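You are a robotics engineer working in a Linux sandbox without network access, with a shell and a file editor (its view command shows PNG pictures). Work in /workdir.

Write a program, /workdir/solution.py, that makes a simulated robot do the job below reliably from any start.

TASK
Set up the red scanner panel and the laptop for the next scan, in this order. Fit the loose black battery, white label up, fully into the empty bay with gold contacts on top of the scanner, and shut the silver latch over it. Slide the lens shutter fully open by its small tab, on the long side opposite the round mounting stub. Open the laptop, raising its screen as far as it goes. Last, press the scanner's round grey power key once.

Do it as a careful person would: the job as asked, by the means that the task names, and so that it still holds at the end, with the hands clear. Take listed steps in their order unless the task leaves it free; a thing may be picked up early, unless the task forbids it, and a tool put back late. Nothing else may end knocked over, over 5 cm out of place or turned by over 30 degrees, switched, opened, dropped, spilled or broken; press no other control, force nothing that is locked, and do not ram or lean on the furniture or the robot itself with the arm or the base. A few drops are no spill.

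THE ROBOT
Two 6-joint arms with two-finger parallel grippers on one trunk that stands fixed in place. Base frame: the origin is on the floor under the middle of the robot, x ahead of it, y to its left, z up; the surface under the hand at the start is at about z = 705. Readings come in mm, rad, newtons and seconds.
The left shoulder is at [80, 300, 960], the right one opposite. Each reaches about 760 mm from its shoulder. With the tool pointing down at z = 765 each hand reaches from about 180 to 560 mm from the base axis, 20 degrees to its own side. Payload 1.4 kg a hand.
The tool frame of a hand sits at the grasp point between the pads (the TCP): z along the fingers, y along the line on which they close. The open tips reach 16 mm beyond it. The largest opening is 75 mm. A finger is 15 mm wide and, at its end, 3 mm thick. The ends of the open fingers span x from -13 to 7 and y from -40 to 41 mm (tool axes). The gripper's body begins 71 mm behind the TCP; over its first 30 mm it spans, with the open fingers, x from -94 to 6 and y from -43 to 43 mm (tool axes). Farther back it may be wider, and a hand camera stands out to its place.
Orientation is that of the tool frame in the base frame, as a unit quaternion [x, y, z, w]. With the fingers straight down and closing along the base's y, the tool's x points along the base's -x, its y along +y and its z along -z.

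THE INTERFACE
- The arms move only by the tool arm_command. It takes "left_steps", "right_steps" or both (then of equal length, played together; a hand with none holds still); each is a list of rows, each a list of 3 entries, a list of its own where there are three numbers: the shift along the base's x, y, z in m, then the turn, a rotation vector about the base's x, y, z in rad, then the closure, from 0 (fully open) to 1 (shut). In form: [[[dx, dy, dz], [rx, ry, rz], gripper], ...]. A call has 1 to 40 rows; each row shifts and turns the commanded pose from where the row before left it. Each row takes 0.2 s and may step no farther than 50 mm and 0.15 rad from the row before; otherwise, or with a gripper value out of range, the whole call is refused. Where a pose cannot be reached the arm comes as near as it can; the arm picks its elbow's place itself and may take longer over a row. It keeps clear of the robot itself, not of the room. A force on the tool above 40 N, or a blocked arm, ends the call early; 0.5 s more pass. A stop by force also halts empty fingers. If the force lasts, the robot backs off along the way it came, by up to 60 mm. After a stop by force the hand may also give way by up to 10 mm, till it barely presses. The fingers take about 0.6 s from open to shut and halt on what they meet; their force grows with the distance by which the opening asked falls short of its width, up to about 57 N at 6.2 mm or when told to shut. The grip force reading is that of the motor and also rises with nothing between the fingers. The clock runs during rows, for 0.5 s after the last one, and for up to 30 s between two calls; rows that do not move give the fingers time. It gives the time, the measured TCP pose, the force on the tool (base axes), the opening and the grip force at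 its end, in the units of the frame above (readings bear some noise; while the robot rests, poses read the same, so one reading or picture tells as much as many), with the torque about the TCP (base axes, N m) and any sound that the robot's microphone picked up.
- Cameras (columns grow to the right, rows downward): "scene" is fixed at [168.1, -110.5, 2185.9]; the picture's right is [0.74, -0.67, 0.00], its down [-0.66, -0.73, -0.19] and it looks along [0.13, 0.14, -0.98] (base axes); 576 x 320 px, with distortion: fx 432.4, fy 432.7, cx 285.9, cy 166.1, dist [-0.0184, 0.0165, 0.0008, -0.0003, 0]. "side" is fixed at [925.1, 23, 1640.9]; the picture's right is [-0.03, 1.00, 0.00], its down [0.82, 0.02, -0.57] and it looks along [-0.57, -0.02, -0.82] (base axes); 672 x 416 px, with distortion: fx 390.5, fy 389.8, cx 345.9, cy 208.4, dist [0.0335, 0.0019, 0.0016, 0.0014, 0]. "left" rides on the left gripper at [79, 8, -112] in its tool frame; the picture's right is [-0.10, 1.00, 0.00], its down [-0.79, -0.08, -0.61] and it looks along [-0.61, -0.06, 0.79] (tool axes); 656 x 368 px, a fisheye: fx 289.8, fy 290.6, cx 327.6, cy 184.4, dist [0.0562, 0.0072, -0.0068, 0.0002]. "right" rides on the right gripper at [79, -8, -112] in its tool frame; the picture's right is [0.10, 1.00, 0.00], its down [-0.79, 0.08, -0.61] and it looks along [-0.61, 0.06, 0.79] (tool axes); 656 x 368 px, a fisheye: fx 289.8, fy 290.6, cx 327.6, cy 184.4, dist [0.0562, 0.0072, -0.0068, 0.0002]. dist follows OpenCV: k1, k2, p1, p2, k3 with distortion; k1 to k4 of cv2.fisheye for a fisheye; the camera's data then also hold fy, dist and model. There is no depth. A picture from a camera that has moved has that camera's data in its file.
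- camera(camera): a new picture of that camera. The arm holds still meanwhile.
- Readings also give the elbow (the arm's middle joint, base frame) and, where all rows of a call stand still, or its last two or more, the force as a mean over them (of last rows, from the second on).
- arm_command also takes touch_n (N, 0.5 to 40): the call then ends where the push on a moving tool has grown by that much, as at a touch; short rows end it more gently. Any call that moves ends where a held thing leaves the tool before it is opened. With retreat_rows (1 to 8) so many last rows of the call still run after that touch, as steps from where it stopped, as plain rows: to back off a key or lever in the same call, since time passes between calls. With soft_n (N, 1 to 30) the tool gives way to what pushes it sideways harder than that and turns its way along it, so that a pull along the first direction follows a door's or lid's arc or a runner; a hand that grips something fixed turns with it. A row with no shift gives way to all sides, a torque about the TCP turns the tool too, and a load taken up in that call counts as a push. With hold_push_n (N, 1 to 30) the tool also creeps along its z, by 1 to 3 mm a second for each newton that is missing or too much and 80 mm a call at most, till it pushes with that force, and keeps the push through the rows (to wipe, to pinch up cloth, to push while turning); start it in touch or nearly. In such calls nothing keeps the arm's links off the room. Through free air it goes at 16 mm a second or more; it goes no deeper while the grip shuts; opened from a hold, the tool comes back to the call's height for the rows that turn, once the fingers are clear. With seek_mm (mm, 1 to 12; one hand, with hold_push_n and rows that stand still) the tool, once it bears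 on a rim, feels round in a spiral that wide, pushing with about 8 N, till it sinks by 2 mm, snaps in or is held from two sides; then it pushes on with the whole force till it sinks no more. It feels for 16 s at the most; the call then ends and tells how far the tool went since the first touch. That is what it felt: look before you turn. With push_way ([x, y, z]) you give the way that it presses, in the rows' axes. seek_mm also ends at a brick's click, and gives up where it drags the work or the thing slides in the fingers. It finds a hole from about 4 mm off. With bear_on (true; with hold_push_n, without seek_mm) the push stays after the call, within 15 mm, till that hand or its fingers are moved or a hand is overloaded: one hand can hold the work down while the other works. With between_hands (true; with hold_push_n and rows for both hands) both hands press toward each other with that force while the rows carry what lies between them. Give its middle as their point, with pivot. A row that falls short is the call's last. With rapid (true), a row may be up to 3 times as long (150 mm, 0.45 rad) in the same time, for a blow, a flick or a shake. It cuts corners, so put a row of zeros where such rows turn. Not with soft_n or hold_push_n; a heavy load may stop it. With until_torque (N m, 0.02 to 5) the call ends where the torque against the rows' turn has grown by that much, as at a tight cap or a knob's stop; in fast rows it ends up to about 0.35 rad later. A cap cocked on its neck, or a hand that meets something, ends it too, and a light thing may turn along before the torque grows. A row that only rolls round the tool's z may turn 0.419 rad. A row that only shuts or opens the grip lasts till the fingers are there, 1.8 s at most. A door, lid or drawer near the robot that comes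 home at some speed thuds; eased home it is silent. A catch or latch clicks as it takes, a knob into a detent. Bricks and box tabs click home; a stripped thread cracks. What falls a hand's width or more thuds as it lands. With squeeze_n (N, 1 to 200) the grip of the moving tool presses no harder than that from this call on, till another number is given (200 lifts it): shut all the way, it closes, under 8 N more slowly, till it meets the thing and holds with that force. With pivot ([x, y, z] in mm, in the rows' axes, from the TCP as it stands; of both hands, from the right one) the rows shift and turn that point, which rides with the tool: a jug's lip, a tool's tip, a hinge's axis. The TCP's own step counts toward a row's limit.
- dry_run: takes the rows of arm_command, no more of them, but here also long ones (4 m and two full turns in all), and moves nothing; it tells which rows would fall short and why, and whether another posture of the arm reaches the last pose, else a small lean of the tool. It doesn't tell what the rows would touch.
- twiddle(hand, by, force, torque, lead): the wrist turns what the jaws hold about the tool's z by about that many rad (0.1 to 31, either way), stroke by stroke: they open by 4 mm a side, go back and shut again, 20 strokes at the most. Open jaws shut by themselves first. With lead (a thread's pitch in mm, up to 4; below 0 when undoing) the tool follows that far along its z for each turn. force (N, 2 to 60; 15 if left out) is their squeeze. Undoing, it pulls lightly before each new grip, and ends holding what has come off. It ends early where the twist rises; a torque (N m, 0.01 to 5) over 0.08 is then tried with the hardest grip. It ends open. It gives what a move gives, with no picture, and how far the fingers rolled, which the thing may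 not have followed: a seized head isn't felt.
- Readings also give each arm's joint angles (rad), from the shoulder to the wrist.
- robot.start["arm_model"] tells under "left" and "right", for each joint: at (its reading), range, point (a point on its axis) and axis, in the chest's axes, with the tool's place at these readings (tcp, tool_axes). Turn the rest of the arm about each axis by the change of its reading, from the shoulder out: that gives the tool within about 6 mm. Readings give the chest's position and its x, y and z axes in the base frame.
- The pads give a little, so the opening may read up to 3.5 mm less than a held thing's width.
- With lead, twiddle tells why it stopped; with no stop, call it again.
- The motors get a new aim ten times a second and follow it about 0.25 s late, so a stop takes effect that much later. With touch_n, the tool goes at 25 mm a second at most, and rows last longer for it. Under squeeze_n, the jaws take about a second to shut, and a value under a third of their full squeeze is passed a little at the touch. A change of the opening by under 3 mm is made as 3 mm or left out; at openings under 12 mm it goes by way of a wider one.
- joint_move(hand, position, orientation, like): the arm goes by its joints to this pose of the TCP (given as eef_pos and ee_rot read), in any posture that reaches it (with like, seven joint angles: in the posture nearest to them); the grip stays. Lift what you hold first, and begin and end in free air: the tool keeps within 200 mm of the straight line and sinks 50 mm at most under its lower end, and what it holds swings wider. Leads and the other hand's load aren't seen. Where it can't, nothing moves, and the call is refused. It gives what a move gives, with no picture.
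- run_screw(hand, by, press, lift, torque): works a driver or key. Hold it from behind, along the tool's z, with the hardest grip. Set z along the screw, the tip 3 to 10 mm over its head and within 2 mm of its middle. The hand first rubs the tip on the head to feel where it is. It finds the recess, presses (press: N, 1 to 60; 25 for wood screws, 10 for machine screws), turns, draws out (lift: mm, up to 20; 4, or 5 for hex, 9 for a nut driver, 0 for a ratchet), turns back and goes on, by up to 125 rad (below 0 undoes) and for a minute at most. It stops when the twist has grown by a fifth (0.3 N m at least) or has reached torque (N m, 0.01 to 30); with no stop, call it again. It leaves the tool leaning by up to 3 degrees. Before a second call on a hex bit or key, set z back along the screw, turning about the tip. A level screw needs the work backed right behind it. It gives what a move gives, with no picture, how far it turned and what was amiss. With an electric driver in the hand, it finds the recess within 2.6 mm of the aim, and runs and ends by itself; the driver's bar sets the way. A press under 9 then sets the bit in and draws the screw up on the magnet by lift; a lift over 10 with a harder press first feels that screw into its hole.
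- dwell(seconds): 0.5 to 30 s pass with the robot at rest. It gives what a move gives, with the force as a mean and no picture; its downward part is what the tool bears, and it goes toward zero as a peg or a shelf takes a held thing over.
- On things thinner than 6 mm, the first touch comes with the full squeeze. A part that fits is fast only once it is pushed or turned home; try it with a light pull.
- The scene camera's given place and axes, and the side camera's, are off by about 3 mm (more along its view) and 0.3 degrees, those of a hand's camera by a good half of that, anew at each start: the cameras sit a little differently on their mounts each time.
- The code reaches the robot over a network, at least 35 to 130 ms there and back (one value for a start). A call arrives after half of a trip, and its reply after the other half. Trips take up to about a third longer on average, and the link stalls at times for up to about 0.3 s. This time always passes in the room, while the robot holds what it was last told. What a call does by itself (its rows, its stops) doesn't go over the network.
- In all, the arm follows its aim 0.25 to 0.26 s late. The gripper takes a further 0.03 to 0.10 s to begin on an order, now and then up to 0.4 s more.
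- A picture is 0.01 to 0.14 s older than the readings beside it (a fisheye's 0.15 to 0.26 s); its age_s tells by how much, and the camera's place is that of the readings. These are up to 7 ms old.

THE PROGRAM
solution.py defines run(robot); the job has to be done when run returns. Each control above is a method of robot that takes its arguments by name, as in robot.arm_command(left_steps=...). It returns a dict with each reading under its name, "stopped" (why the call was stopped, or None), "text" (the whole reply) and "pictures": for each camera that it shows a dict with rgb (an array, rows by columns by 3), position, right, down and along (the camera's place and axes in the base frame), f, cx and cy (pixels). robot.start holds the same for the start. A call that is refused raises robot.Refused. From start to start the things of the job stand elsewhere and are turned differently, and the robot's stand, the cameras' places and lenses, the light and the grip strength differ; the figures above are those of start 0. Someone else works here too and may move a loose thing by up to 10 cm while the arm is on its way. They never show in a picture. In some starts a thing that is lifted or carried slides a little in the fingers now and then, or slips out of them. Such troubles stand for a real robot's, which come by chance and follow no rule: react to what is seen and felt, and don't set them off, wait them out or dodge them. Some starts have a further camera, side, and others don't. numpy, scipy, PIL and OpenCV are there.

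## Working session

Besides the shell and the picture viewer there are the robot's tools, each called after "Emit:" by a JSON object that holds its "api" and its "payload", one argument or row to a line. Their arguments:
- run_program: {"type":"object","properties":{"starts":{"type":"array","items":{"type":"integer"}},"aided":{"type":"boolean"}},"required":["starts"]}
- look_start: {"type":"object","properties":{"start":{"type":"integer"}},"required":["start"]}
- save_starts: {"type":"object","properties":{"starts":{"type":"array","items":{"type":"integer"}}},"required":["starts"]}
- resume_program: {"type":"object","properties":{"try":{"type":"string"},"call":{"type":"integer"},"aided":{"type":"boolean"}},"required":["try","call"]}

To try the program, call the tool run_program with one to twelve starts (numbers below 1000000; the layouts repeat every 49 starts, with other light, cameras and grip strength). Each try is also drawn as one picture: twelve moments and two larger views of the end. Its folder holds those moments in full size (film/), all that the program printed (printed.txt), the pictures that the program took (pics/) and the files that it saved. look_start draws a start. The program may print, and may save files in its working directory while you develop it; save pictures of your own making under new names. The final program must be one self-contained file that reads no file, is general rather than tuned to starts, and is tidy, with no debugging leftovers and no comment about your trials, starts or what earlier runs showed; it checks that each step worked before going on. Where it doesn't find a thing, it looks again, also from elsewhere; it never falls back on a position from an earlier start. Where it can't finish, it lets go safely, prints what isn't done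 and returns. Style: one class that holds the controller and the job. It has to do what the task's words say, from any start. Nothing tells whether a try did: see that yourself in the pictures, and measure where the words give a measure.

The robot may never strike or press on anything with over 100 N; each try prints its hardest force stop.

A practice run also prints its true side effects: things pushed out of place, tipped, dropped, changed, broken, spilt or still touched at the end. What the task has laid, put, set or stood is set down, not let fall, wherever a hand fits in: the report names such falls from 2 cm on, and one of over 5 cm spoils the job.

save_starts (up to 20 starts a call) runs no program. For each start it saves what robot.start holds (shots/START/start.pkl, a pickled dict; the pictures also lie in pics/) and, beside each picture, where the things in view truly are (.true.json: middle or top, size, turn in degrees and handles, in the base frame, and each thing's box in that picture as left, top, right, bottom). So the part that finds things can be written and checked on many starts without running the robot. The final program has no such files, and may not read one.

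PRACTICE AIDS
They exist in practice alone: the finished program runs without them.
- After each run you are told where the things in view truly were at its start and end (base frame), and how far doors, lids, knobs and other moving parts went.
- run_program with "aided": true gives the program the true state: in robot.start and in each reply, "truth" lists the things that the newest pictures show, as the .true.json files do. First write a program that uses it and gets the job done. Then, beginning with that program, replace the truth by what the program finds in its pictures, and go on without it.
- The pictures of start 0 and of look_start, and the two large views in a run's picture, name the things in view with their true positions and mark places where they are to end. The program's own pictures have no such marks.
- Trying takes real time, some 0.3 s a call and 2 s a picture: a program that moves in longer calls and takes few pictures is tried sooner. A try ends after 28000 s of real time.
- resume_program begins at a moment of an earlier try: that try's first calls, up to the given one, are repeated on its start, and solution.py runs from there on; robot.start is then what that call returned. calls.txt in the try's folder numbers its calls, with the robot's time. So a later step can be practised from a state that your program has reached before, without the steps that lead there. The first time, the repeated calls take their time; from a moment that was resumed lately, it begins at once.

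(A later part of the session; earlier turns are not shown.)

```bash
cd /workdir; cat src/30_filter.py src/40_motion.py
```

```text
class ScanSetup:
    """The controller of both arms and the job that it does."""

    def __init__(self, robot):
        self.robot = robot
        self.heard = ''
        self.take_readings(robot.start)
        self.fixed_cameras = [name for name in ('scene', 'side') if name in robot.start['pictures']]
        self.state = np.zeros(_ENDS[-1])
        self.spread = np.diag(np.concatenate(list(UNKNOWNS.values())) ** 2)
        self.state[SLOT['lid']] = 30 * DEG
        self.anchor = {}
        self.home = {}
        self.done, self.useless = [], []
        self.grasp_cost = GRASP_COST.copy()
        self.holder, self.taken_from = 'room', None
        self.battery_known = self.key_touched = False
        self.calibrated = set()
        self.lens = {}
        self.aim = {hand: self.read_joints(hand) for hand in SIDE}
        self.trail = {hand: np.zeros(6) for hand in SIDE}
        self.closure = {hand: 0.0 for hand in SIDE}
        self.last_seen = dict(self.aim)
        self.random = np.random.default_rng(0)

    # ------------------------------------------------------------------ what is known

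    def read_joints(self, hand):
        return self.read[hand]

    def take_readings(self, readings):
        """Keeps a reply, and the joint angles that agree best with both its angles and its tool poses."""
        self.readings, self.read = readings, {}
        for hand in SIDE:
            q = np.delete(np.array(readings[hand + '_joint angles'], float), 2)
            slopes, error = tip_slopes(hand, q), readings[hand + '_eef_pos'] - forward(hand, q)[:3, 3]
            self.read[hand] = q + slopes @ np.linalg.solve(slopes.T @ slopes + 300 ** 2 * np.eye(3), error)
        self.heard += str(readings.get('heard') or '')

    def arm_error(self, hand, state=None):
        state = self.state if state is None else state
        return state[..., SLOT[hand]] + state[..., SLOT[hand + ' play']]

    def joints(self, hand):
        """The joint angles as they truly are."""
        return self.read_joints(hand) + self.arm_error(hand)

    def tool(self, hand):
        return forward(hand, self.joints(hand))

    def width(self, hand):
        return self.readings[hand + '_width']

    def value(self, name):
        return self.state[SLOT[name]][0]

    def frames(self, state=None):
        """The frames of the hands and of all things found so far."""
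        state = self.state if state is None else state
        frames = {hand: forward(hand, self.read_joints(hand) + self.arm_error(hand, state)) for hand in SIDE}
        frames['room'] = np.eye(4)
        for name in ('scanner', 'laptop', 'battery'):
            if name in self.anchor:
                parent = frames[self.holder if name == 'battery' else 'room']
                frames[name] = parent @ self.anchor[name] @ twist(state[..., SLOT[name]])
        latch, shutter, lid = (state[..., SLOT[name].start] for name in ('latch', 'shutter', 'lid'))
        if 'scanner' in frames:
            frames['latch'] = frames['scanner'] @ LATCH_PIVOT @ turn('z', latch)
            frames['shutter'] = frames['scanner'] @ shift(y=shutter)
        if 'laptop' in frames:
            frames['lid'] = frames['laptop'] @ HINGE @ turn('x', -lid)
        return frames

    def frame(self, name):
        return self.frames()[name]

    def assume(self, name, value, spread):
        """Sets a part of the state anew, with the given uncertainty."""
        slot = SLOT[name]
        self.state[slot] = value
        self.spread[slot, :] = self.spread[:, slot] = 0
        self.spread[slot, slot] = np.diag(np.atleast_1d(spread) ** 2.0)

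    def place(self, name, pose, spread, holder='room'):
        """Takes a thing to be at the pose; the battery may ride on a hand or on the scanner."""
        if name == 'battery':
            self.holder = holder
        self.anchor[name] = inverse(self.frame(holder)) @ pose
        self.assume(name, 0, spread)

    @contextmanager
    def supposing(self, name, pose):
        """Takes a thing to be at the pose for the time of a plan."""
        anchor = self.anchor[name]
        self.anchor[name] = pose @ inverse(twist(self.state[SLOT[name]]))
        yield
        self.anchor[name] = anchor

    def riders(self, name):
        """The frames that move with a thing."""
        return RIDERS[name] + ('battery',) * (self.holder == name)

    def doubt(self, name, spread):
        """Makes a part of the state less certain."""
        self.spread[SLOT[name], SLOT[name]] += np.diag(np.atleast_1d(spread) ** 2.0)

    # ------------------------------------------------------------------------- seeing

    def look(self, camera):
        """Takes a picture and prepares it: its colour planes and where the robot does not hide it."""
        view = dict(self.robot.camera(camera=camera)['pictures'][camera], name=camera)
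        given = at(view['position'])
        given[:3, :3] = Rotation.from_matrix(np.array([view['right'], view['down'], view['along']]).T).as_matrix()
        if camera not in self.lens:
            self.lens[camera] = inverse(forward(camera, self.read_joints(camera))) @ given if camera in SIDE else given
        for hand in SIDE:
            slot, moved = SLOT[hand + ' play'], np.abs(self.read_joints(hand) - self.last_seen[hand]).sum()
            kept = np.exp(-moved / 0.8 - 0.02)
            self.state[slot] *= kept
            self.spread[slot, :] *= kept
            self.spread[:, slot] *= kept
            self.doubt(hand + ' play', PLAY * np.sqrt(1 - kept ** 2))
            self.last_seen[hand] = self.read_joints(hand)
        view['planes'] = colour_planes(view['rgb'])
        view['free'] = self.free_pixels(view)
        return view

    def camera_frame(self, view, state=None, frames=None):
        state = self.state if state is None else state
        parent = (frames or self.frames(state))[view['name'] if view['name'] in SIDE else 'room']
        return parent @ self.lens[view['name']] @ twist(state[..., SLOT[view['name'] + ' mount']])

    def free_pixels(self, view):
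        """1 where the picture is not covered by the robot's arms or by the lens's dark corners."""
        hidden = np.zeros(view['rgb'].shape[:2], np.uint8)
        to_camera = inverse(self.camera_frame(view))
        for hand in SIDE:
            frames = arm_frames(hand, self.joints(hand))
            if hand == view['name']:
                half = self.width(hand) / 2
                blocks = [[[x, side * (half + y), z] for z, back, thick in pair for x in (7, back) for y in (0, thick)]
                          for pair in zip(FINGER, FINGER[1:]) for side in (1, -1)]
                blocks += [np.column_stack(grid((7, -60), (y, y + 8), (-63, -110))) for y in range(-48, 48, 8)]
                for block in blocks:
                    corners = project(view, carry(to_camera @ frames[-1], block))
                    cv2.fillConvexPoly(hidden, cv2.convexHull(np.int32(np.round(corners))), 1)
            else:
                balls = np.vstack([finger_balls(self.width(hand)), HAND_BALLS])
                balls[:, :3] = carry(frames[-1], balls[:, :3])
                balls = np.vstack([balls, np.column_stack([link_centres(frames), LINK_RADII])])
                centres = carry(to_camera, balls[:, :3])
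                for pixel, centre, radius in zip(project(view, centres), centres, balls[:, 3] + 10):
                    if centre[2] > radius:
                        cv2.circle(hidden, np.int32(np.round(pixel)).tolist(),
                                   int(view['f'] * radius / norm(centre)), 1, -1)
        rows, columns = np.indices(hidden.shape)
        if view['model'] == 'fisheye':
            hidden[np.hypot(columns - view['cx'], rows - view['cy']) > 1.125 * view['f']] = 1
        hidden[[0, -1]] = hidden[:, [0, -1]] = 1
        size = 11 if view['name'] in SIDE else 5
        return np.float32(1 - cv2.dilate(hidden, np.ones((size, size), np.uint8)))

    def in_sight(self, eye, points, frames, ignore=()):
        """Whether no known thing stands between the eye and each point."""
        clear = np.ones(np.broadcast(eye, points).shape[:-1], bool)
        for part, name, low, high in PARTS:
            if name in frames and name not in ignore:
                inside = inverse(frames[name])
                clear &= ~box_crossed(carry(inside, eye), carry(inside, points), low, high)
        return clear

    def edge_pixels(self, view, edges, state, offset=0):
        frames = self.frames(state)
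        to_camera = inverse(self.camera_frame(view, state, frames))
        points, local = edges['point'] + offset, np.zeros(state.shape[:-1] + (len(edges), 3))
        for name in set(edges['frame']):
            mine = edges['frame'] == name
            local[..., mine, :] = carry(to_camera @ frames[name], points[mine])
        return project(view, local)

    def visible_edges(self, view, edges, state):
        """Those of the edges that the picture should show, their pixels, normals and pixels per mm."""
        frames = self.frames(state)
        eye = self.camera_frame(view, state, frames)[:3, 3]
        points, towards = np.zeros((2, len(edges), 3))
        for name in set(edges['frame']):
            mine = edges['frame'] == name
            points[mine] = carry(frames[name], edges['point'][mine])
            towards[mine] = carry(inverse(frames[name]), eye) - edges['point'][mine]
        pixels = self.edge_pixels(view, edges, state)
        along = unit(self.edge_pixels(view, edges, state, 0.3 * edges['along']) - pixels)
        normals = along[:, ::-1] * [1, -1]
        bounding = edges['from'] < 0
        outside = self.edge_pixels(view, edges, state, 0.3 * (edges['out'] + edges['face'] * bounding[:, None]))
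        outward = ((outside - pixels) * normals).sum(1)
        seen = (((unit(towards) * edges['face']).sum(1) > 0.06 * ~bounding) & (sample(view['free'], pixels) > 0.9)
                & ((towards * edges['out']).sum(1) * edges['from'] >= 0) & self.in_sight(eye, points, frames))
        return edges[seen], pixels[seen], (normals * np.sign(outward)[:, None])[seen], view['f'] / norm(towards[seen])

    def match(self, view, *names):
        """Fits the state to the named edges in a picture: (share of them found, their number, state, spread)."""
        model = np.concatenate([EDGES[name] for name in names])
        values, axes = np.linalg.eigh(self.spread)
        root = (axes * np.sqrt(np.maximum(values, 0)))[:, values > 1e-14]
        step, size = np.zeros(root.shape[1]), root.shape[1]
        for widest in (40, 24, 12, 6, 3.5, 2.5, 2.5):
            state = self.state + root @ step
            edges, pixels, normals, scale = self.visible_edges(view, model, state)
            if len(edges) < 8:
                return 0.0, 0, self.state, self.spread
            moved = self.edge_pixels(view, edges, state + 1e-3 * root.T)
            slope = ((moved - pixels) * normals).sum(2).T / 1e-3
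            reach = np.minimum(widest, 3 * norm(slope) + 2.5)
            offset, contrast = find_edges(view, edges['colour'], pixels, normals, reach)
            found, wanted, miss = contrast > 0.035, offset + slope @ step, offset
            for _ in range(6):
                weight = found / (0.8 + 0.6 * scale) ** 2 / (1 + (miss / np.maximum(reach / 4, 0.8)) ** 2)
                stiffness = np.eye(size) + slope.T @ (slope * weight[:, None])
                step = np.linalg.solve(stiffness, slope.T @ (weight * wanted))
                miss = wanted - slope @ step
        good = found & (np.abs(miss) < 1.2 + 0.3 * scale)
        share = good.mean() if step @ step < 60 else 0.0
        return share, int(good.sum()), self.state + root @ step, root @ np.linalg.solve(stiffness, root.T)

    def correct(self, view, *names, share=0.6, least=14):
        """Corrects the state by the named edges if the picture shows them about where they are expected."""
        found, count, state, spread = self.match(view, *names)
        if found < share or count < least:
            return False
        self.state, self.spread = state, spread
        return True

    def scan(self, view, name, values, spread, *edges):
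        """Tries the values for a moving part and keeps the one whose edges fit best; False if none fits."""
        before, fits = (self.state.copy(), self.spread.copy()), []
        for value in values:
            self.assume(name, value, spread)
            fits.append(self.match(view, *edges))
            self.state, self.spread = before[0].copy(), before[1].copy()
        share, count, state, spread = max(fits, key=lambda fit: fit[0] * fit[1])
        if share < 0.75 or count < 30:
            return False
        self.state, self.spread = state, spread
        return True

    def measure(self, view, name, values):
        """Sets a metal part, which may look light or dark, to the value at which its edges stand out most."""
        scores = []
        for value in values:
            self.assume(name, value, values[1] - values[0])
            _, pixels, normals, _ = self.visible_edges(view, EDGES[name], self.state)
            sides = pixels + normals * np.array([-1.3, 1.3])[:, None, None]
            light, red = (sample(view['planes'][colour], sides) for colour in (LIGHT, RED))
            contrast = np.hypot(np.diff(light, axis=0), np.diff(red, axis=0)) / (light.sum(0) + 0.2)
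            scores.append(np.minimum(contrast, 0.25).sum() / (len(pixels) + 5))
        self.assume(name, values[np.argmax(scores)], values[1] - values[0])
        return self.value(name)

    def search(self, view, marks, centre, radius, step, yaws, floor, count):
        """The poses within radius of centre at which a thing's marks agree best with the picture, with their scores."""
        pad = int(max(norm(m[:, :2]).max() for m in marks.values()) / step) + 2
        size = 2 * int(radius / step) + 1
        axis = (np.arange(size + 2 * pad) - size // 2 - pad) * step
        xs, ys = np.meshgrid(centre[0] + axis, centre[1] + axis, indexing='ij')
        camera = self.camera_frame(view)
        score = np.zeros((len(yaws), size, size), np.float32)
        for colour, points in marks.items():
            layers, blur = {}, 0.35 * step * view['f'] / norm(camera[:3, 3] - [*centre, floor])
            plane = cv2.GaussianBlur(view['planes'][colour], (0, 0), blur)
            for z in set(points[:, 2]):
                world = np.stack([xs, ys, np.full_like(xs, floor + z)], -1).reshape(-1, 3)
                pixels = project(view, carry(inverse(camera), world))
                free = (sample(view['free'], pixels) > 0.9) & self.in_sight(camera[:3, 3], world, {'room': np.eye(4)})
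                seen = sample(plane, pixels) * free
                layers[z] = np.float32(np.stack([free, seen, seen ** 2]).reshape((3,) + xs.shape))
            for k, yaw in enumerate(yaws):
                sums = np.zeros((2, 3, size, size), np.float32)
                cells = np.int32(np.round(carry(turn('z', yaw), points[:, :3])[:, :2] / step)) + pad
                for (i, j), (z, much) in zip(cells, points[:, 2:]):
                    sums[int(much)] += layers[z][:, i:i + size, j:j + size]
                total = sums.sum(0)
                number = total[0] + 1e-3
                means = sums[:, 1] / (sums[:, 0] + 1e-3)
                variance = np.maximum(total[2] / number - (total[1] / number) ** 2, 0)
                agreement = (means[1] - means[0]) * np.sqrt(sums[0, 0] * sums[1, 0] / (variance + 0.04 ** 2)) / number
                score[k] += agreement * np.minimum(number / (0.7 * len(points)), 1) / len(marks)
        best = []
        for _ in range(count):
            k, i, j = np.unravel_index(score.argmax(), score.shape)
            best.append((float(score[k, i, j]), shift(xs[i + pad, 0], ys[0, j + pad], floor) @ turn('z', yaws[k])))
            near = 6
            score[np.abs(wrap(yaws - yaws[k])) < 35 * DEG, max(i - near, 0):i + near, max(j - near, 0):j + near] = -1
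        return best

    # ----------------------------------------------------------------------- planning

    def clearance(self, hand, q, width, touch=(), moved=None):
        """The least gap between the arm at the joint angles q and all else; its tips may meet the parts in touch."""
        frames = {**self.frames(), **(moved or {})}
        arm, fingers, tips = arm_frames(hand, q), finger_balls(width), len(TIP_BALLS)
        if self.holder == hand and 'battery' not in (moved or {}):
            load = carry(inverse(frames[hand]) @ frames.pop('battery'),
                         np.column_stack(grid((-12, 12), np.linspace(-35, 35, 6), (7, 23))))
            fingers, tips = np.vstack([np.column_stack([load, np.full(len(load), 7)]), fingers]), tips + len(load)
        balls, links = np.vstack([fingers + [0, 0, 0, 1], HAND_BALLS + [0, 0, 0, 5]]), link_centres(arm)
        centres = np.concatenate([carry(arm[-1], balls[:, :3]), links[..., 2:, :]], -2)
        radii = np.concatenate([balls[:, 3], LINK_RADII[2:] + 8])
        gap = (norm(centres[..., len(balls) - 1, None, :] - links[..., :9, :]) - LINK_RADII[:9]).min(-1) - 12
        for part, name, low, high in PARTS:
            if name in frames:
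                first = tips if part in touch else 0
                distance = box_distance(carry(inverse(frames[name]), centres[..., first:, :]), low, high)
                spare = 8 * (name in RIDERS['laptop'] and not {'lid', 'base'} & set(touch))
                gap = np.minimum(gap, (distance - radii[first:]).min(-1) - spare)
        other = arm_frames(OTHER[hand], PARK if moved is not None else self.joints(OTHER[hand]))
        for centre, radius in [*zip(link_centres(other), LINK_RADII)][1::2] + [(carry(other[-1], [-10, 0, -75]), 105)]:
            gap = np.minimum(gap, norm(centres[..., len(fingers):, :] - centre).min(-1) - 45 - radius)
        return gap

    def room_around(self, name, places):
        """The least gap between a thing, at each of the places, and all other things."""
        frames, riders = self.frames(), self.riders(name)
        rims = [carry(inverse(frames[name]) @ frames[frame], box_rim(low, high))
                for _, frame, low, high in PARTS if frame in riders]
        points = carry(places, np.vstack(rims))
        return np.min([box_distance(carry(inverse(frames[frame]), points), low, high).min(-1)
                       for part, frame, low, high in PARTS
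                       if frame in frames and frame not in riders and part != 'table'], 0)

    def joint_room(self, hand, q):
        """How far the joints are from their ends and the elbow from full stretch."""
        read = q - self.state[SLOT[hand]]
        room = np.minimum(np.minimum(read, q) - LOWER, UPPER - np.maximum(read, q))
        room[..., 2] = np.minimum(room[..., 2], 0.6 * (read[..., 2] - ELBOW_BEND - 0.2))
        return np.nan_to_num(room.min(-1), nan=-1)

    def rate(self, hand, paths, width, touch=(), moved=None, margin=0.0, loads=None):
        """A score for each path of tool poses, the other arm parked; -inf if it fails.

        It counts the joints' room, the clearance and how far the arm gives under the loads on its way.
        """
        q = backward(hand, paths)
        room, score = self.joint_room(hand, q).min(-1), np.full(len(paths), -np.inf)
        rows, give = np.flatnonzero(room > 0.05), np.zeros(len(paths))
        if loads is not None:
            loads = np.broadcast_to(loads, q.shape[:2] + (3,))[rows]
            give[rows] = (softness(hand, q[rows], unit(loads)) * norm(loads)).max(-1)
            rows = rows[give[rows] < MOST_GIVE - 30]
        for part in np.array_split(rows, len(rows) // 300 + 1) if len(rows) else ():
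            gap = self.clearance(hand, q[part], width, touch, moved or {}).min(-1) - margin
            score[part] = np.where(gap > 0, 30 * np.minimum(room[part], 0.3) + np.minimum(gap, 12), -np.inf)
        return score - give / 6

    def best_path(self, paths, cost, width, hands=SIDE, **limits):
        """The hand and the index of the best of the paths, or (None, None)."""
        scores = {hand: self.rate(hand, paths, width, **limits) - cost for hand in hands}
        hand = max(scores, key=lambda h: scores[h].max() + 2 * self.is_out(h))
        return (hand, int(scores[hand].argmax())) if np.isfinite(scores[hand].max()) else (None, None)

    def is_out(self, hand):
        return np.abs(self.read_joints(hand) - PARK).max() > 0.2

    def route(self, hand, goal):
        """Joint angles that lead clear of everything from the arm's present ones to the goal."""
        ends, width = np.array([self.joints(hand), goal]), self.width(hand)
        poses, gaps = forward(hand, ends), self.clearance(hand, ends, width)
        nodes = [ends, [PARK]] + [backward(hand, shift(z=up) @ poses @ shift(z=-back))
                                  for up, back in zip(*grid((0, 35, 80, 150), (0, 50, 120))) if up or back]
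        blend = self.random.uniform(0, 1, (60, 1))
        nodes.append(ends[0] * blend + ends[1] * (1 - blend) + self.random.normal(-0.1, 0.4, (60, 6)))
        nodes = np.vstack(nodes)
        usable = self.joint_room(hand, nodes) > 0.03
        usable[usable] = self.clearance(hand, nodes[usable], width) > 10
        nodes = np.vstack([ends, nodes[2:][usable[2:]]])
        length = norm((nodes[:, None] - nodes) * JOINT_LEVER) + 10
        proven = set()
        while True:
            before = dijkstra(length, indices=1, return_predecessors=True)[1]
            if before[0] < 0:
                return None
            chain = [0]
            while chain[-1] != 1:
                chain.append(before[chain[-1]])
            for a, b in set(zip(chain, chain[1:])) - proven:
                q = np.linspace(nodes[a], nodes[b], int(length[a, b] / 12) + 3)
                away = norm(forward(hand, q)[:, None, :3, 3] - poses[:, :3, 3])
                wanted = np.minimum(np.minimum(gaps - 2.5 + 0.2 * np.maximum(away - 25, 0), 18).min(1), 18)
                if (self.clearance(hand, q, width) < wanted).any():
                    length[a, b] = length[b, a] = 0
                    break
                proven.add((a, b))
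            else:
                return nodes[chain[1:]]

    # ------------------------------------------------------------------------- moving

    def play(self, hand, path, pace=40.0, still=1, **options):
        """Commands the arm through the joint angles, pace mm a row; False if it was stopped or fell short."""
        q = spaced(hand, np.vstack([self.aim[hand], path]), pace)
        q = np.vstack([q] + [q[-1]] * still)
        poses = forward(hand, q)
        rows = [[((b - a)[:3, 3] / 1000).tolist(), rotation_between(a, b).tolist(), self.closure[hand]]
                for a, b in zip(poses, poses[1:])]
        for first in range(0, len(rows), 40):
            self.take_readings(self.robot.arm_command(**{hand + '_steps': rows[first:first + 40]}, **options))
            for aim in q[first + 1:first + 41]:
                self.trail[hand] = np.clip(self.trail[hand] + aim - self.aim[hand], -SLACK, SLACK)
                self.aim[hand] = aim
            short = self.readings['stopped'] or 'out of reach' in self.readings['text']
            if short:
                self.aim[hand], self.trail[hand] = self.read_joints(hand), np.zeros(6)
            if self.holder == hand and self.width(hand) < 25:
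                self.place('battery', self.frame('battery'), [30] * 3 + [0.5] * 3)
                self.battery_known = False
                raise RuntimeError('the battery slipped out of the fingers')
            if short:
                return False
        return True

    def grip(self, hand, width, **options):
        """Opens or shuts the fingers to the width."""
        self.closure[hand] = float(np.clip(1 - width / OPEN, 0, 1))
        self.play(hand, [self.aim[hand]], still=3, **options)

    def wanted_joints(self, hand, poses):
        """The joint readings at which the tool is truly at the poses."""
        q = backward(hand, poses) - self.arm_error(hand)
        if np.isnan(q).any():
            raise RuntimeError('a pose is out of reach')
        return q

    def aims(self, hand, poses, start=None, ahead=0.0):
        """The aims that take the tool along straight lines through the poses.

        The aim moves on by as much as the tool has to from where it is (or from start), and by the joint
        angles ahead, so sag and pressure are kept; a joint that turns back is first led through its slack.
        """
        corners, path = [self.tool(hand) if start is None else start, *poses], []
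        for a, b in zip(corners, corners[1:]):
            for share in np.linspace(0, 1, int(norm((b - a)[:3, 3]) / 15) + 2)[1:]:
                path.append(a + (b - a) * share)
                path[-1][:3, :3] = Rotation.from_rotvec(share * rotation_between(a, b)).as_matrix() @ a[:3, :3]
        aims, trail = [self.aim[hand]], self.trail[hand]
        for step in np.diff(self.wanted_joints(hand, np.array([corners[0], *path])), axis=0) + ahead / len(path):
            slack = np.clip(trail + 3 * step, -SLACK, SLACK) - trail
            aims, trail = aims + [aims[-1] + slack, aims[-1] + slack + step], trail + slack
        return aims[1:]

    def move(self, hand, *poses, pace=20.0, **options):
        return self.play(hand, self.aims(hand, poses), pace, **options)

    def give(self, hand, force):
        """By how much the joints give under a force at the fingertips."""
        return tip_slopes(hand, self.joints(hand)) @ force / STIFFNESS

    def push(self, hand, poses, ways, limit, load=0.0, beyond=0, level=False):
        """Takes the tool along the poses, and beyond, against a load in the given ways of limit newtons at most.

        The aim runs ahead by what the joints give under the load. That is raised till the thing moves, and
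        the steps grow while it does. With level, the tips are also held to the height of their path.
        """
        lengths = np.concatenate([[0], np.cumsum(norm(np.diff((poses @ TIP)[:, :3, 3], axis=0)))])
        course = interp1d(lengths, np.hstack([backward(hand, poses), ways]), axis=0, fill_value='extrapolate')
        fine = course(np.arange(lengths[-1] + beyond))
        poses, ways, last = forward(hand, fine[:, :6]), fine[:, 6:], len(fine) - 1
        self.move(hand, poses[0], pace=8)
        start, ahead, reached, step, weight, stops, stuck = self.tool(hand), np.zeros(6), 0, 3, 0.0, 0, True
        soft = softness(hand, self.joints(hand), ways[0])
        for _ in range(60):
            goal, give = min(reached + step, last), self.give(hand, load * ways[reached] - weight * UP)
            pace = max(8, 2.5 * soft) if stuck else 8 if load < 11 else 3
            moved = self.play(hand, self.aims(hand, [poses[goal]], start, give - ahead), pace)
            start, ahead, before = poses[goal], give, reached
            errors = ((self.tool(hand) - poses) @ TIP)[:, :3, 3]
            reached, blocked = norm(errors).argmin(), 'blocked' in str(self.readings['stopped'])
            soft, soft_up = softness(hand, self.joints(hand), np.array([ways[reached], UP]))
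            most, stuck, stops = min(limit, MOST_GIVE / soft), reached - before < 2, stops + (not moved)
            self.note('push %d/%d of %d %.1f N soft %.1f w %.1f' % (reached, goal, last, load, soft, weight), False, hand, poses[reached])
            if reached >= last - 1 or (moved or blocked) and stuck and load > most - 0.5 or stops > 4:
                return
            if moved:
                load = np.clip(load + min((goal - reached) / soft + 1.5 * stuck, 5, 25 / soft), 0, most)
                step = np.clip(min(2 * (reached - before), last - 10 - reached), 3, 14)
                weight = np.clip(weight + 0.6 * level * errors[reached, 2] / soft_up, -5, 5)
            else:
                start, ahead, step, stuck = self.tool(hand), np.zeros(6), 3, True
                load = min(load + 2, most) if blocked else 0.8 * load

    def relax(self, hand):
        """Takes the pressure off: the aim goes to where the arm is."""
        self.play(hand, [self.read_joints(hand)], 15, still=0)
        self.trail[hand] = np.zeros(6)

    def miss(self, hand, pose):
        """How far the tool's tip and its turn, taken at 60 mm, are from the pose."""
        tool = self.tool(hand)
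        return max(norm(((tool - pose) @ TIP)[:3, 3]), 60 * norm(rotation_between(tool, pose)))

    def settle(self, hand, pose, within=1.0, tries=4, pace=15.0):
        """Moves the tool through free air to the pose, and again while it misses that."""
        for _ in range(tries):
            missed = self.miss(hand, pose)
            if missed > within:
                self.move(hand, pose, pace=pace)
                if self.miss(hand, pose) > max(12, 0.5 * missed):
                    raise RuntimeError(f'the {hand} hand has met something')

    def travel(self, hand, goal, width=None):
        """Takes the hand through free air to a pose or to joint angles; the other hand makes room first."""
        if np.ndim(goal) == 2:
            self.park(OTHER[hand])
            goal = backward(hand, goal)
        if width is not None and width < self.width(hand) - 3:
            self.grip(hand, width)
        for _ in range(3):
            route = self.route(hand, goal)
            if route is not None and self.play(hand, route - self.arm_error(hand), 40):
                if self.holder != hand:
                    self.aim[hand] = self.read_joints(hand) + self.trail[hand]
                if width is not None and width > self.width(hand) + 3:
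                    self.grip(hand, width)
                return
        raise RuntimeError(f'the {hand} arm finds no free way')

    def park(self, hand):
        if self.is_out(hand):
            self.travel(hand, PARK + self.arm_error(hand))
```

```bash
cd /workdir; cat src/50_find.py src/60_battery.py
```

```text
    # ------------------------------------------------------------------ finding things

    def detect(self, view, name, centre=(650, 150), radius=560, floor=TABLE, least=16):
        """Searches a picture for a thing that stands on the floor height within radius of centre."""
        marks, step, yaws, spread, count, enough = {
            'scanner': (SCANNER_MARKS, 10, range(0, 360, 6), [8, 8, 1, 0, 0, 0.06], 4, 2.15),
            'laptop': (laptop_marks(self.value('lid')), 12, range(0, 360, 6), [15, 15, 1, 0, 0, 0.08], 1, 2.1),
            'battery': (BATTERY_MARKS, 3.5, range(0, 180, 10), [3, 3, 0.5, 0.005, 0.005, 0.1], 4, 2.45)}[name]
        yaws = np.array(yaws) * DEG
        if name != 'battery' and name in self.anchor:
            yaws = yaws[np.abs(wrap(yaws - heading(self.frame(name)))) < 60 * DEG]
        before, results = (self.state.copy(), self.spread.copy(), dict(self.anchor), self.holder), []
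        for score, pose in self.search(view, marks, centre, radius, step, yaws, floor, count):
            self.place(name, pose, spread)
            self.forget_camera_link(view, name)
            share, found, state, new_spread = self.match(view, name)
            if found >= least and score + 2 * share > enough:
                results.append((score + 2 * share, (state, new_spread, dict(self.anchor), self.holder)))
            self.state, self.spread = before[0].copy(), before[1].copy()
        self.state, self.spread, self.anchor, self.holder = max(results, key=lambda r: r[0])[1] if results else before
        return bool(results)

    def forget_camera_link(self, view, name):
        """A thing that a camera has just found shares that camera's error: move the two together."""
        slot = SLOT[name]
        values, axes = np.linalg.eigh(self.spread)
        root = axes * np.sqrt(np.maximum(values, 0))
        camera, thing = self.camera_frame(view), self.frame(name)
        moved = inverse(thing) @ self.camera_frame(view, self.state + 1e-3 * root.T) @ inverse(camera) @ thing / 1e-3
        ray = carry(inverse(thing), camera[:3, 3])
        root[slot][:2] += (moved[:, :2, 3] - moved[:, 2:3, 3] * ray[:2] / ray[2]).T
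        root[slot][5] += moved[:, 1, 0]
        self.spread = root @ root.T

    def inspect(self, points, towards=UP, distances=(230, 270), hands=SIDE, shun=None):
        """A picture of the points by a hand camera, taken from about the direction towards."""
        points = np.atleast_2d(points)
        middle, turns = points.mean(0), leaning((0, 20, 40, 60, 80), 30)
        poses = np.concatenate([at(middle) @ turns @ at(-carry(CAMERA, distance * unit(np.array([0, -0.3, 1]))))
                                for distance in distances])
        eyes = carry(poses, CAMERA[:3, 3])
        right, down, _ = np.moveaxis(unit(carry(inverse(poses @ CAMERA), points)), -1, 0)
        shown = ((np.abs(right) < 0.8) & (np.abs(down) < 0.52) & (down < np.maximum(np.abs(right) - 0.25, 0))
                 & self.in_sight(eyes[:, None], points, self.frames()))
        cost = 25 * angle_between(eyes - middle, towards) + norm(eyes - middle) / 30 - 40 * shown.mean(1)
        if shun is not None:
            cost += 20 * np.exp(-norm(eyes - shun) / 60)
        best = (-np.inf, None, None)
        for hand in hands:
            way = np.nan_to_num(norm((backward(hand, poses) - self.joints(hand)) * JOINT_LEVER))
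            score = self.rate(hand, poses[:, None], self.width(hand), margin=25) - cost - way / 80
            score += 6 * self.is_out(hand)
            if score.max() > best[0]:
                best = score.max(), hand, poses[score.argmax()]
        if best[1] is None:
            raise RuntimeError('no hand can get a view')
        self.travel(*best[1:])
        return self.look(best[1])

    def survey(self):
        """Takes the hands up and out of the way, and finds the scanner and the laptop."""
        for hand in filter(self.is_out, SIDE):
            self.move(hand, shift(z=max(995 - self.tool(hand)[2, 3], 5)) @ self.tool(hand), pace=40, still=0)
            self.play(hand, [PARK])
        for name in [name for name in ('scanner', 'laptop') if not self.see_fixed(name)]:
            if not any(self.detect(self.inspect(point, distances=(400, 450)), name, point[:2], 400) for point in LOOKOUTS):
                raise RuntimeError(f'the {name} is not to be seen')
        return True

    def see_fixed(self, name):
        """Corrects the place of the scanner or the laptop by the fixed cameras, or else searches their pictures."""
        views = [self.look(camera) for camera in self.fixed_cameras]
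        if name in self.anchor and sum(self.correct(view, name, share=0.72, least=18) for view in views):
            return True
        around = (self.frame(name)[:2, 3], 200) if name in self.anchor else ()
        return any(self.detect(view, name, *around) for view in views)

    def calibrate(self, hand):
        """Learns an arm's errors from a picture of the scanner before that arm first goes near anything."""
        if hand not in self.calibrated:
            corners = np.column_stack(grid((-45, 110), (-130, 0, 130), [75]))
            next(self.scanner_views(corners, distances=(255, 295), hands=[hand], least=35))
            self.calibrated.add(hand)

    def scanner_views(self, points, towards=UP, distances=(190, 230), hands=SIDE, least=20):
        """Pictures of points of the scanner, each from a new place, that have corrected the scanner's place."""
        eye = None
        for _ in range(4):
            scanner = self.frame('scanner')
            view = self.inspect(carry(scanner, points), scanner[:3, :3] @ towards, distances, hands, eye)
            eye = self.camera_frame(view)[:3, 3]
            if (self.correct(view, 'scanner', share=0.68, least=least)
                    or self.detect(view, 'scanner', scanner[:2, 3], 160, least=45)):
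                yield view
            else:
                self.see_fixed('scanner')
        raise RuntimeError('the scanner is not where it was seen')

    def check_scanner(self, hand):
        """Corrects the scanner's place by a hand that is about to touch it; ends the move if it is not there."""
        view = self.look(hand)
        if (not self.correct(view, 'scanner', share=0.62, least=18)
                and len(self.visible_edges(view, EDGES['scanner'], self.state)[0]) > 35):
            self.calibrated.discard(hand)
            raise RuntimeError('the scanner is not where it was seen')
        return view

    # ------------------------------------------------------------------------ battery

    def see_battery(self, view, near, radius=140):
        """Finds the battery, label up, near a point, and reads which way round it lies."""
        floors = (TABLE + RED_TOP, TABLE) if near[2] > TABLE + 55 else (TABLE, TABLE + RED_TOP)
        self.battery_known = any(self.detect(view, 'battery', near[:2], radius, floor) for floor in floors)
        if not self.battery_known:
            return False
        pose, to_camera = self.frame('battery'), inverse(self.camera_frame(view))
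        lines = [project(view, carry(to_camera @ pose, np.column_stack(grid(xs, np.linspace(-28, 28, 57), [30]))))
                 for xs in (np.linspace(-9, -2, 8), np.linspace(2, 9, 8))]
        upper, lower = (sample(view['planes'][LIGHT], pixels).mean() for pixels in lines)
        if upper > lower:
            self.anchor['battery'] = self.anchor['battery'] @ turn('z', np.pi)
            signs = np.ones(len(self.state))
            signs[SLOT['battery']] = -1, -1, 1, -1, -1, 1
            self.state, self.spread = self.state * signs, self.spread * np.outer(signs, signs)
        return True

    def battery_places(self):
        """Where to look for the battery: where it was, where a fixed camera shows its like, and then all over."""
        if 'battery' in self.anchor:
            yield carry(self.frame('battery'), [0, 0, 32])
        for hand in SIDE:
            self.park(hand)
        for view in [self.look(camera) for camera in self.fixed_cameras]:
            if self.detect(view, 'battery', (350, 50), 450):
                yield carry(self.frame('battery'), [0, 0, 32])
        yield carry(self.frame('scanner'), [20, 0, 100])
        yield from LOOKOUTS

    def find_battery(self):
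        eye = None
        for point in self.battery_places():
            view = self.inspect(point, distances=(215, 255) if eye is None else (255, 320), shun=eye)
            self.correct(view, 'scanner')
            if self.see_battery(view, point, 140 if eye is None else 200):
                return
            eye = self.camera_frame(view)[:3, 3]
        raise RuntimeError('the battery is not to be seen')

    def stops(self, spot):
        """Free places for the battery on top of the scanner, and on a spot where it has lain."""
        x, y, yaw = grid((25, 45, 70), (-100, -30, 105), np.arange(0, 360, 45) * DEG)
        stops = np.concatenate([self.frame('scanner') @ shift(x, y, RED_TOP) @ turn('z', yaw),
                                spot @ turn('z', np.arange(0, 360, 45) * DEG)])
        return stops[self.room_around('battery', stops) > 10]

    def plan_stow(self):
        """The hand, the grasp and the goal of a carry that lays the battery on top of the scanner."""
        stops = self.stops(self.frame('battery'))
        stops = stops[is_up(stops)]
        carries = np.minimum(self.grasp_scores([self.frame('battery')]), self.grasp_scores(stops)) - self.grasp_cost
        goal, hand, grasp = np.unravel_index(carries.argmax(), carries.shape)
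        return (list(SIDE)[hand], grasp, stops[goal]) if np.isfinite(carries.max()) else None

    def plan_carry(self):
        """The hand, the grasp and the goal of the next carry: the bay (None), or a stop for a better grasp."""
        places = np.array([self.frame('battery'), self.frame('scanner') @ BAY])
        scores = self.grasp_scores(places)
        dips = self.frame('scanner') @ np.array([[dipped(side, 0, 5, 1)] for side in (1, -1)]) @ GRASPS
        scores[1][np.array([self.joint_room(hand, backward(hand, dips)).max(0) < 0.04 for hand in SIDE])] = -np.inf
        if not np.isfinite(scores.max((1, 2))).all():
            return None
        if (scores.min(0) - self.grasp_cost).max() < 6:
            stops = self.stops(places[0])
            places, scores = np.concatenate([places, stops]), np.concatenate([scores, self.grasp_scores(stops)])
        carries = np.minimum(scores[:, None], scores) - self.grasp_cost
        ease = carries.max((2, 3))
        worth = ease[:, 1].copy()
        for _ in range(2):
            worth = np.maximum(worth, np.minimum(ease + 8, worth).max(1) - 7)
        choices = np.minimum(ease[0] + 8, worth) - 7
        choices[:2] = -np.inf, ease[0, 1]
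        goal = int(choices.argmax())
        if not np.isfinite(choices[goal]):
            return None
        hand, grasp = np.unravel_index(carries[0, goal].argmax(), carries.shape[2:])
        return list(SIDE)[hand], grasp, None if goal == 1 else places[goal]

    def grasp_scores(self, places):
        """The scores of all grasps of the battery, by place, hand and grasp."""
        scores = []
        for pose in places:
            paths = shift(z=np.linspace(0, hover_height(pose), 3)) @ (pose @ GRASPS)[:, None]
            touch = ('battery', 'rim', 'strip', 'scanner') if is_up(pose) else ('battery',)
            scores.append([self.rate(hand, paths, GAPE, touch, {'battery': pose}, 1.0) for hand in SIDE])
        return np.array(scores)

    def pick(self, hand, index):
        """Takes the battery with one of the grasps; False if it is not seen where the plan took it to be."""
        self.calibrate(hand)
        planned, grasp = self.frame('battery'), GRASPS[index]
        heights = hover_height(planned), 24, 0
        self.travel(hand, shift(z=heights[0]) @ planned @ grasp, GAPE)
        for above, below in zip(heights, heights[1:]):
            view = self.look(hand)
            self.correct(view, 'scanner')
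            self.doubt('battery', [2, 2, 0, 0, 0, 0.03])
            if not self.correct(view, 'battery', share=0.85, least=24):
                self.see_battery(view, planned[:3, 3])
            change = inverse(planned) @ self.frame('battery')
            if not self.battery_known or norm(change[:2, 3]) > 15 or abs(heading(change)) > 10 * DEG:
                self.grasp_cost[norm(GRASPS[:, :3, 2] - grasp[:3, 2]) < 0.01] += 3 * (not self.battery_known)
                self.move(hand, shift(z=heights[0] - above + 10) @ self.tool(hand))
                return False
            pose = self.frame('battery') @ grasp
            self.settle(hand, shift(z=above) @ pose, 2.5, 2)
            self.settle(hand, shift(z=below) @ pose, 1.5, 3)
        self.grip(hand, 0)
        if not 33 < self.width(hand) < 42:
            self.battery_known = False
            raise RuntimeError('the fingers missed the battery')
        self.taken_from = self.frame('battery')
        held = inverse(self.tool(hand) @ inverse(grasp)) @ self.taken_from
        self.place('battery', self.tool(hand) @ inverse(grasp) @ shift(0, *held[1:3, 3]), [1, 2, 2, 0.03, 0.01, 0.01], hand)
        self.move(hand, shift(z=35) @ pose)
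        self.see_held(hand)
        return True

    def see_held(self, hand):
        """Measures how the battery sits in the fingers, where it may have slid, and where the scanner is."""
        view = self.look(hand)
        self.doubt('battery', [0.1, 0.4, 0.4, 0.008, 0.002, 0.002])
        if not self.correct(view, 'battery', share=0.8):
            self.doubt('battery', [0.3, 5, 5, 0.15, 0.01, 0.01])
            self.correct(view, 'battery', share=0.7)
        self.correct(view, 'scanner')

    def holding_at(self, hand, pose):
        """The tool pose that puts the held battery at the pose."""
        return pose @ inverse(self.frame('battery')) @ self.tool(hand)

    def let_go(self, hand):
        """Opens the fingers round the battery, which stands on something, and draws them out."""
        self.holder, pose = 'room', self.frame('battery')
        self.place('battery', pose, [2, 2, 2, 0.04, 0.04, 0.04])
        self.relax(hand)
        self.grip(hand, GAPE)
        self.move(hand, shift(z=45) @ self.tool(hand))

    def set_down(self, hand, pose):
        """Sets the held battery down at the pose."""
        offset = inverse(self.frame('scanner')) @ pose
        self.travel(hand, self.holding_at(hand, shift(z=35) @ pose))
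        self.see_held(hand)
        pose = self.frame('scanner') @ offset if is_up(pose) else pose
        self.settle(hand, self.holding_at(hand, shift(z=35) @ pose), 2, 1)
        self.move(hand, self.holding_at(hand, shift(z=-12) @ pose), pace=8)
        self.let_go(hand)

    def put_aside(self, hand):
        """Sets the held battery down on the scanner or where it was taken from, whichever is handier."""
        spots = self.stops(self.taken_from)
        paths = shift(z=np.array([35, 0])) @ self.holding_at(hand, spots)[:, None]
        way = norm((spots - self.frame('battery'))[:, :3, 3])
        index = self.best_path(paths, way / 30, GAPE, [hand], touch=('scanner', 'table'))[1]
        if index is None:
            raise RuntimeError('there is no place to set the battery down')
        self.set_down(hand, spots[index])

    def in_bay(self):
        """How far the battery is from its seat: sideways, upward and by its tilt."""
        seat = inverse(self.frame('scanner') @ BAY) @ self.frame('battery')
        return norm(seat[:2, 3]), seat[2, 3], angle_between(seat[:3, 2], UP)

    def is_seated(self):
        return np.less(self.in_bay(), (3, 2.5, 3 * DEG)).all()

    def insert(self, hand):
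        """Dips a corner of the held battery into the bay, slides it to the walls, levels it and presses it home."""
        def tool(*dip):
            return self.holding_at(hand, self.frame('scanner') @ dipped(*dip))

        self.travel(hand, shift(z=45) @ tool(1, 5, 0, 0))
        self.see_held(hand)
        paths = np.array([[tool(side, 4, 12, 1), tool(side, 0, 5, 1)] for side in (1, -1)])
        scores = np.maximum(self.rate(hand, paths, self.width(hand), ('rim', 'strip', 'post', 'bar')),
                            self.joint_room(hand, backward(hand, paths)).min(1) - 9)
        side = (1, -1)[scores.argmax()]
        for _ in range(4):
            self.settle(hand, tool(side, 4, 15, 1), 2, 2)
            self.see_held(hand)
            self.settle(hand, tool(side, 4, 11, 1), 1.5, 3)
            self.note('hover', False)
            self.heard, sag = '', self.aim[hand] - self.read_joints(hand)
            self.move(hand, tool(side, 4, 3, 1), pace=6)
            self.note('down', False)
            self.move(hand, tool(side, -8, 2, 1), tool(side, -6, -2, 0), tool(side, 0, -8, 0), pace=6)
            self.note('in', False)
            for force in (8, 8):
                if 'snap' not in self.heard and self.in_bay()[1] < 5:
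                    self.play(hand, [self.aim[hand] + self.give(hand, -force * UP)], 8)
            self.relax(hand)
            self.doubt('scanner', NUDGED)
            self.see_held(hand)
            self.note('end', False)
            if 'snap' in self.heard or self.is_seated():
                self.let_go(hand)
                return
            self.play(hand, [self.read_joints(hand) + sag], 10, still=0)
            self.move(hand, shift(z=12) @ self.tool(hand), pace=8)
        raise RuntimeError('the battery does not go into the bay')

    def next_carry(self):
        """Plans a carry. A scanner that lies too far off is slid nearer first, with the battery on top of it."""
        if not self.plan_carry():
            if is_up(self.frame('battery')):
                self.place('battery', self.frame('battery'), [2, 2, 1, 0.01, 0.01, 0.04], 'scanner')
            elif self.plan_stow():
                return self.plan_stow()
            self.bring_within_reach('scanner', self.plan_key, self.plan_shutter, self.plan_carry)
        return self.plan_carry()

    def fit_battery(self):
        if self.holder in SIDE:
            self.put_aside(self.holder)
        for _ in range(10):
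            if not self.battery_known:
                self.find_battery()
            hand, grasp, goal = self.next_carry()
            if not self.pick(hand, grasp):
                continue
            if goal is not None:
                self.set_down(hand, goal)
                continue
            self.insert(hand)
            self.correct(self.look(hand), 'scanner', 'battery')
            self.note('left', False)
            if self.is_seated():
                self.place('battery', self.frame('scanner') @ BAY, [0.5] * 3 + [0.005] * 3, 'scanner')
                return True
        return False
```

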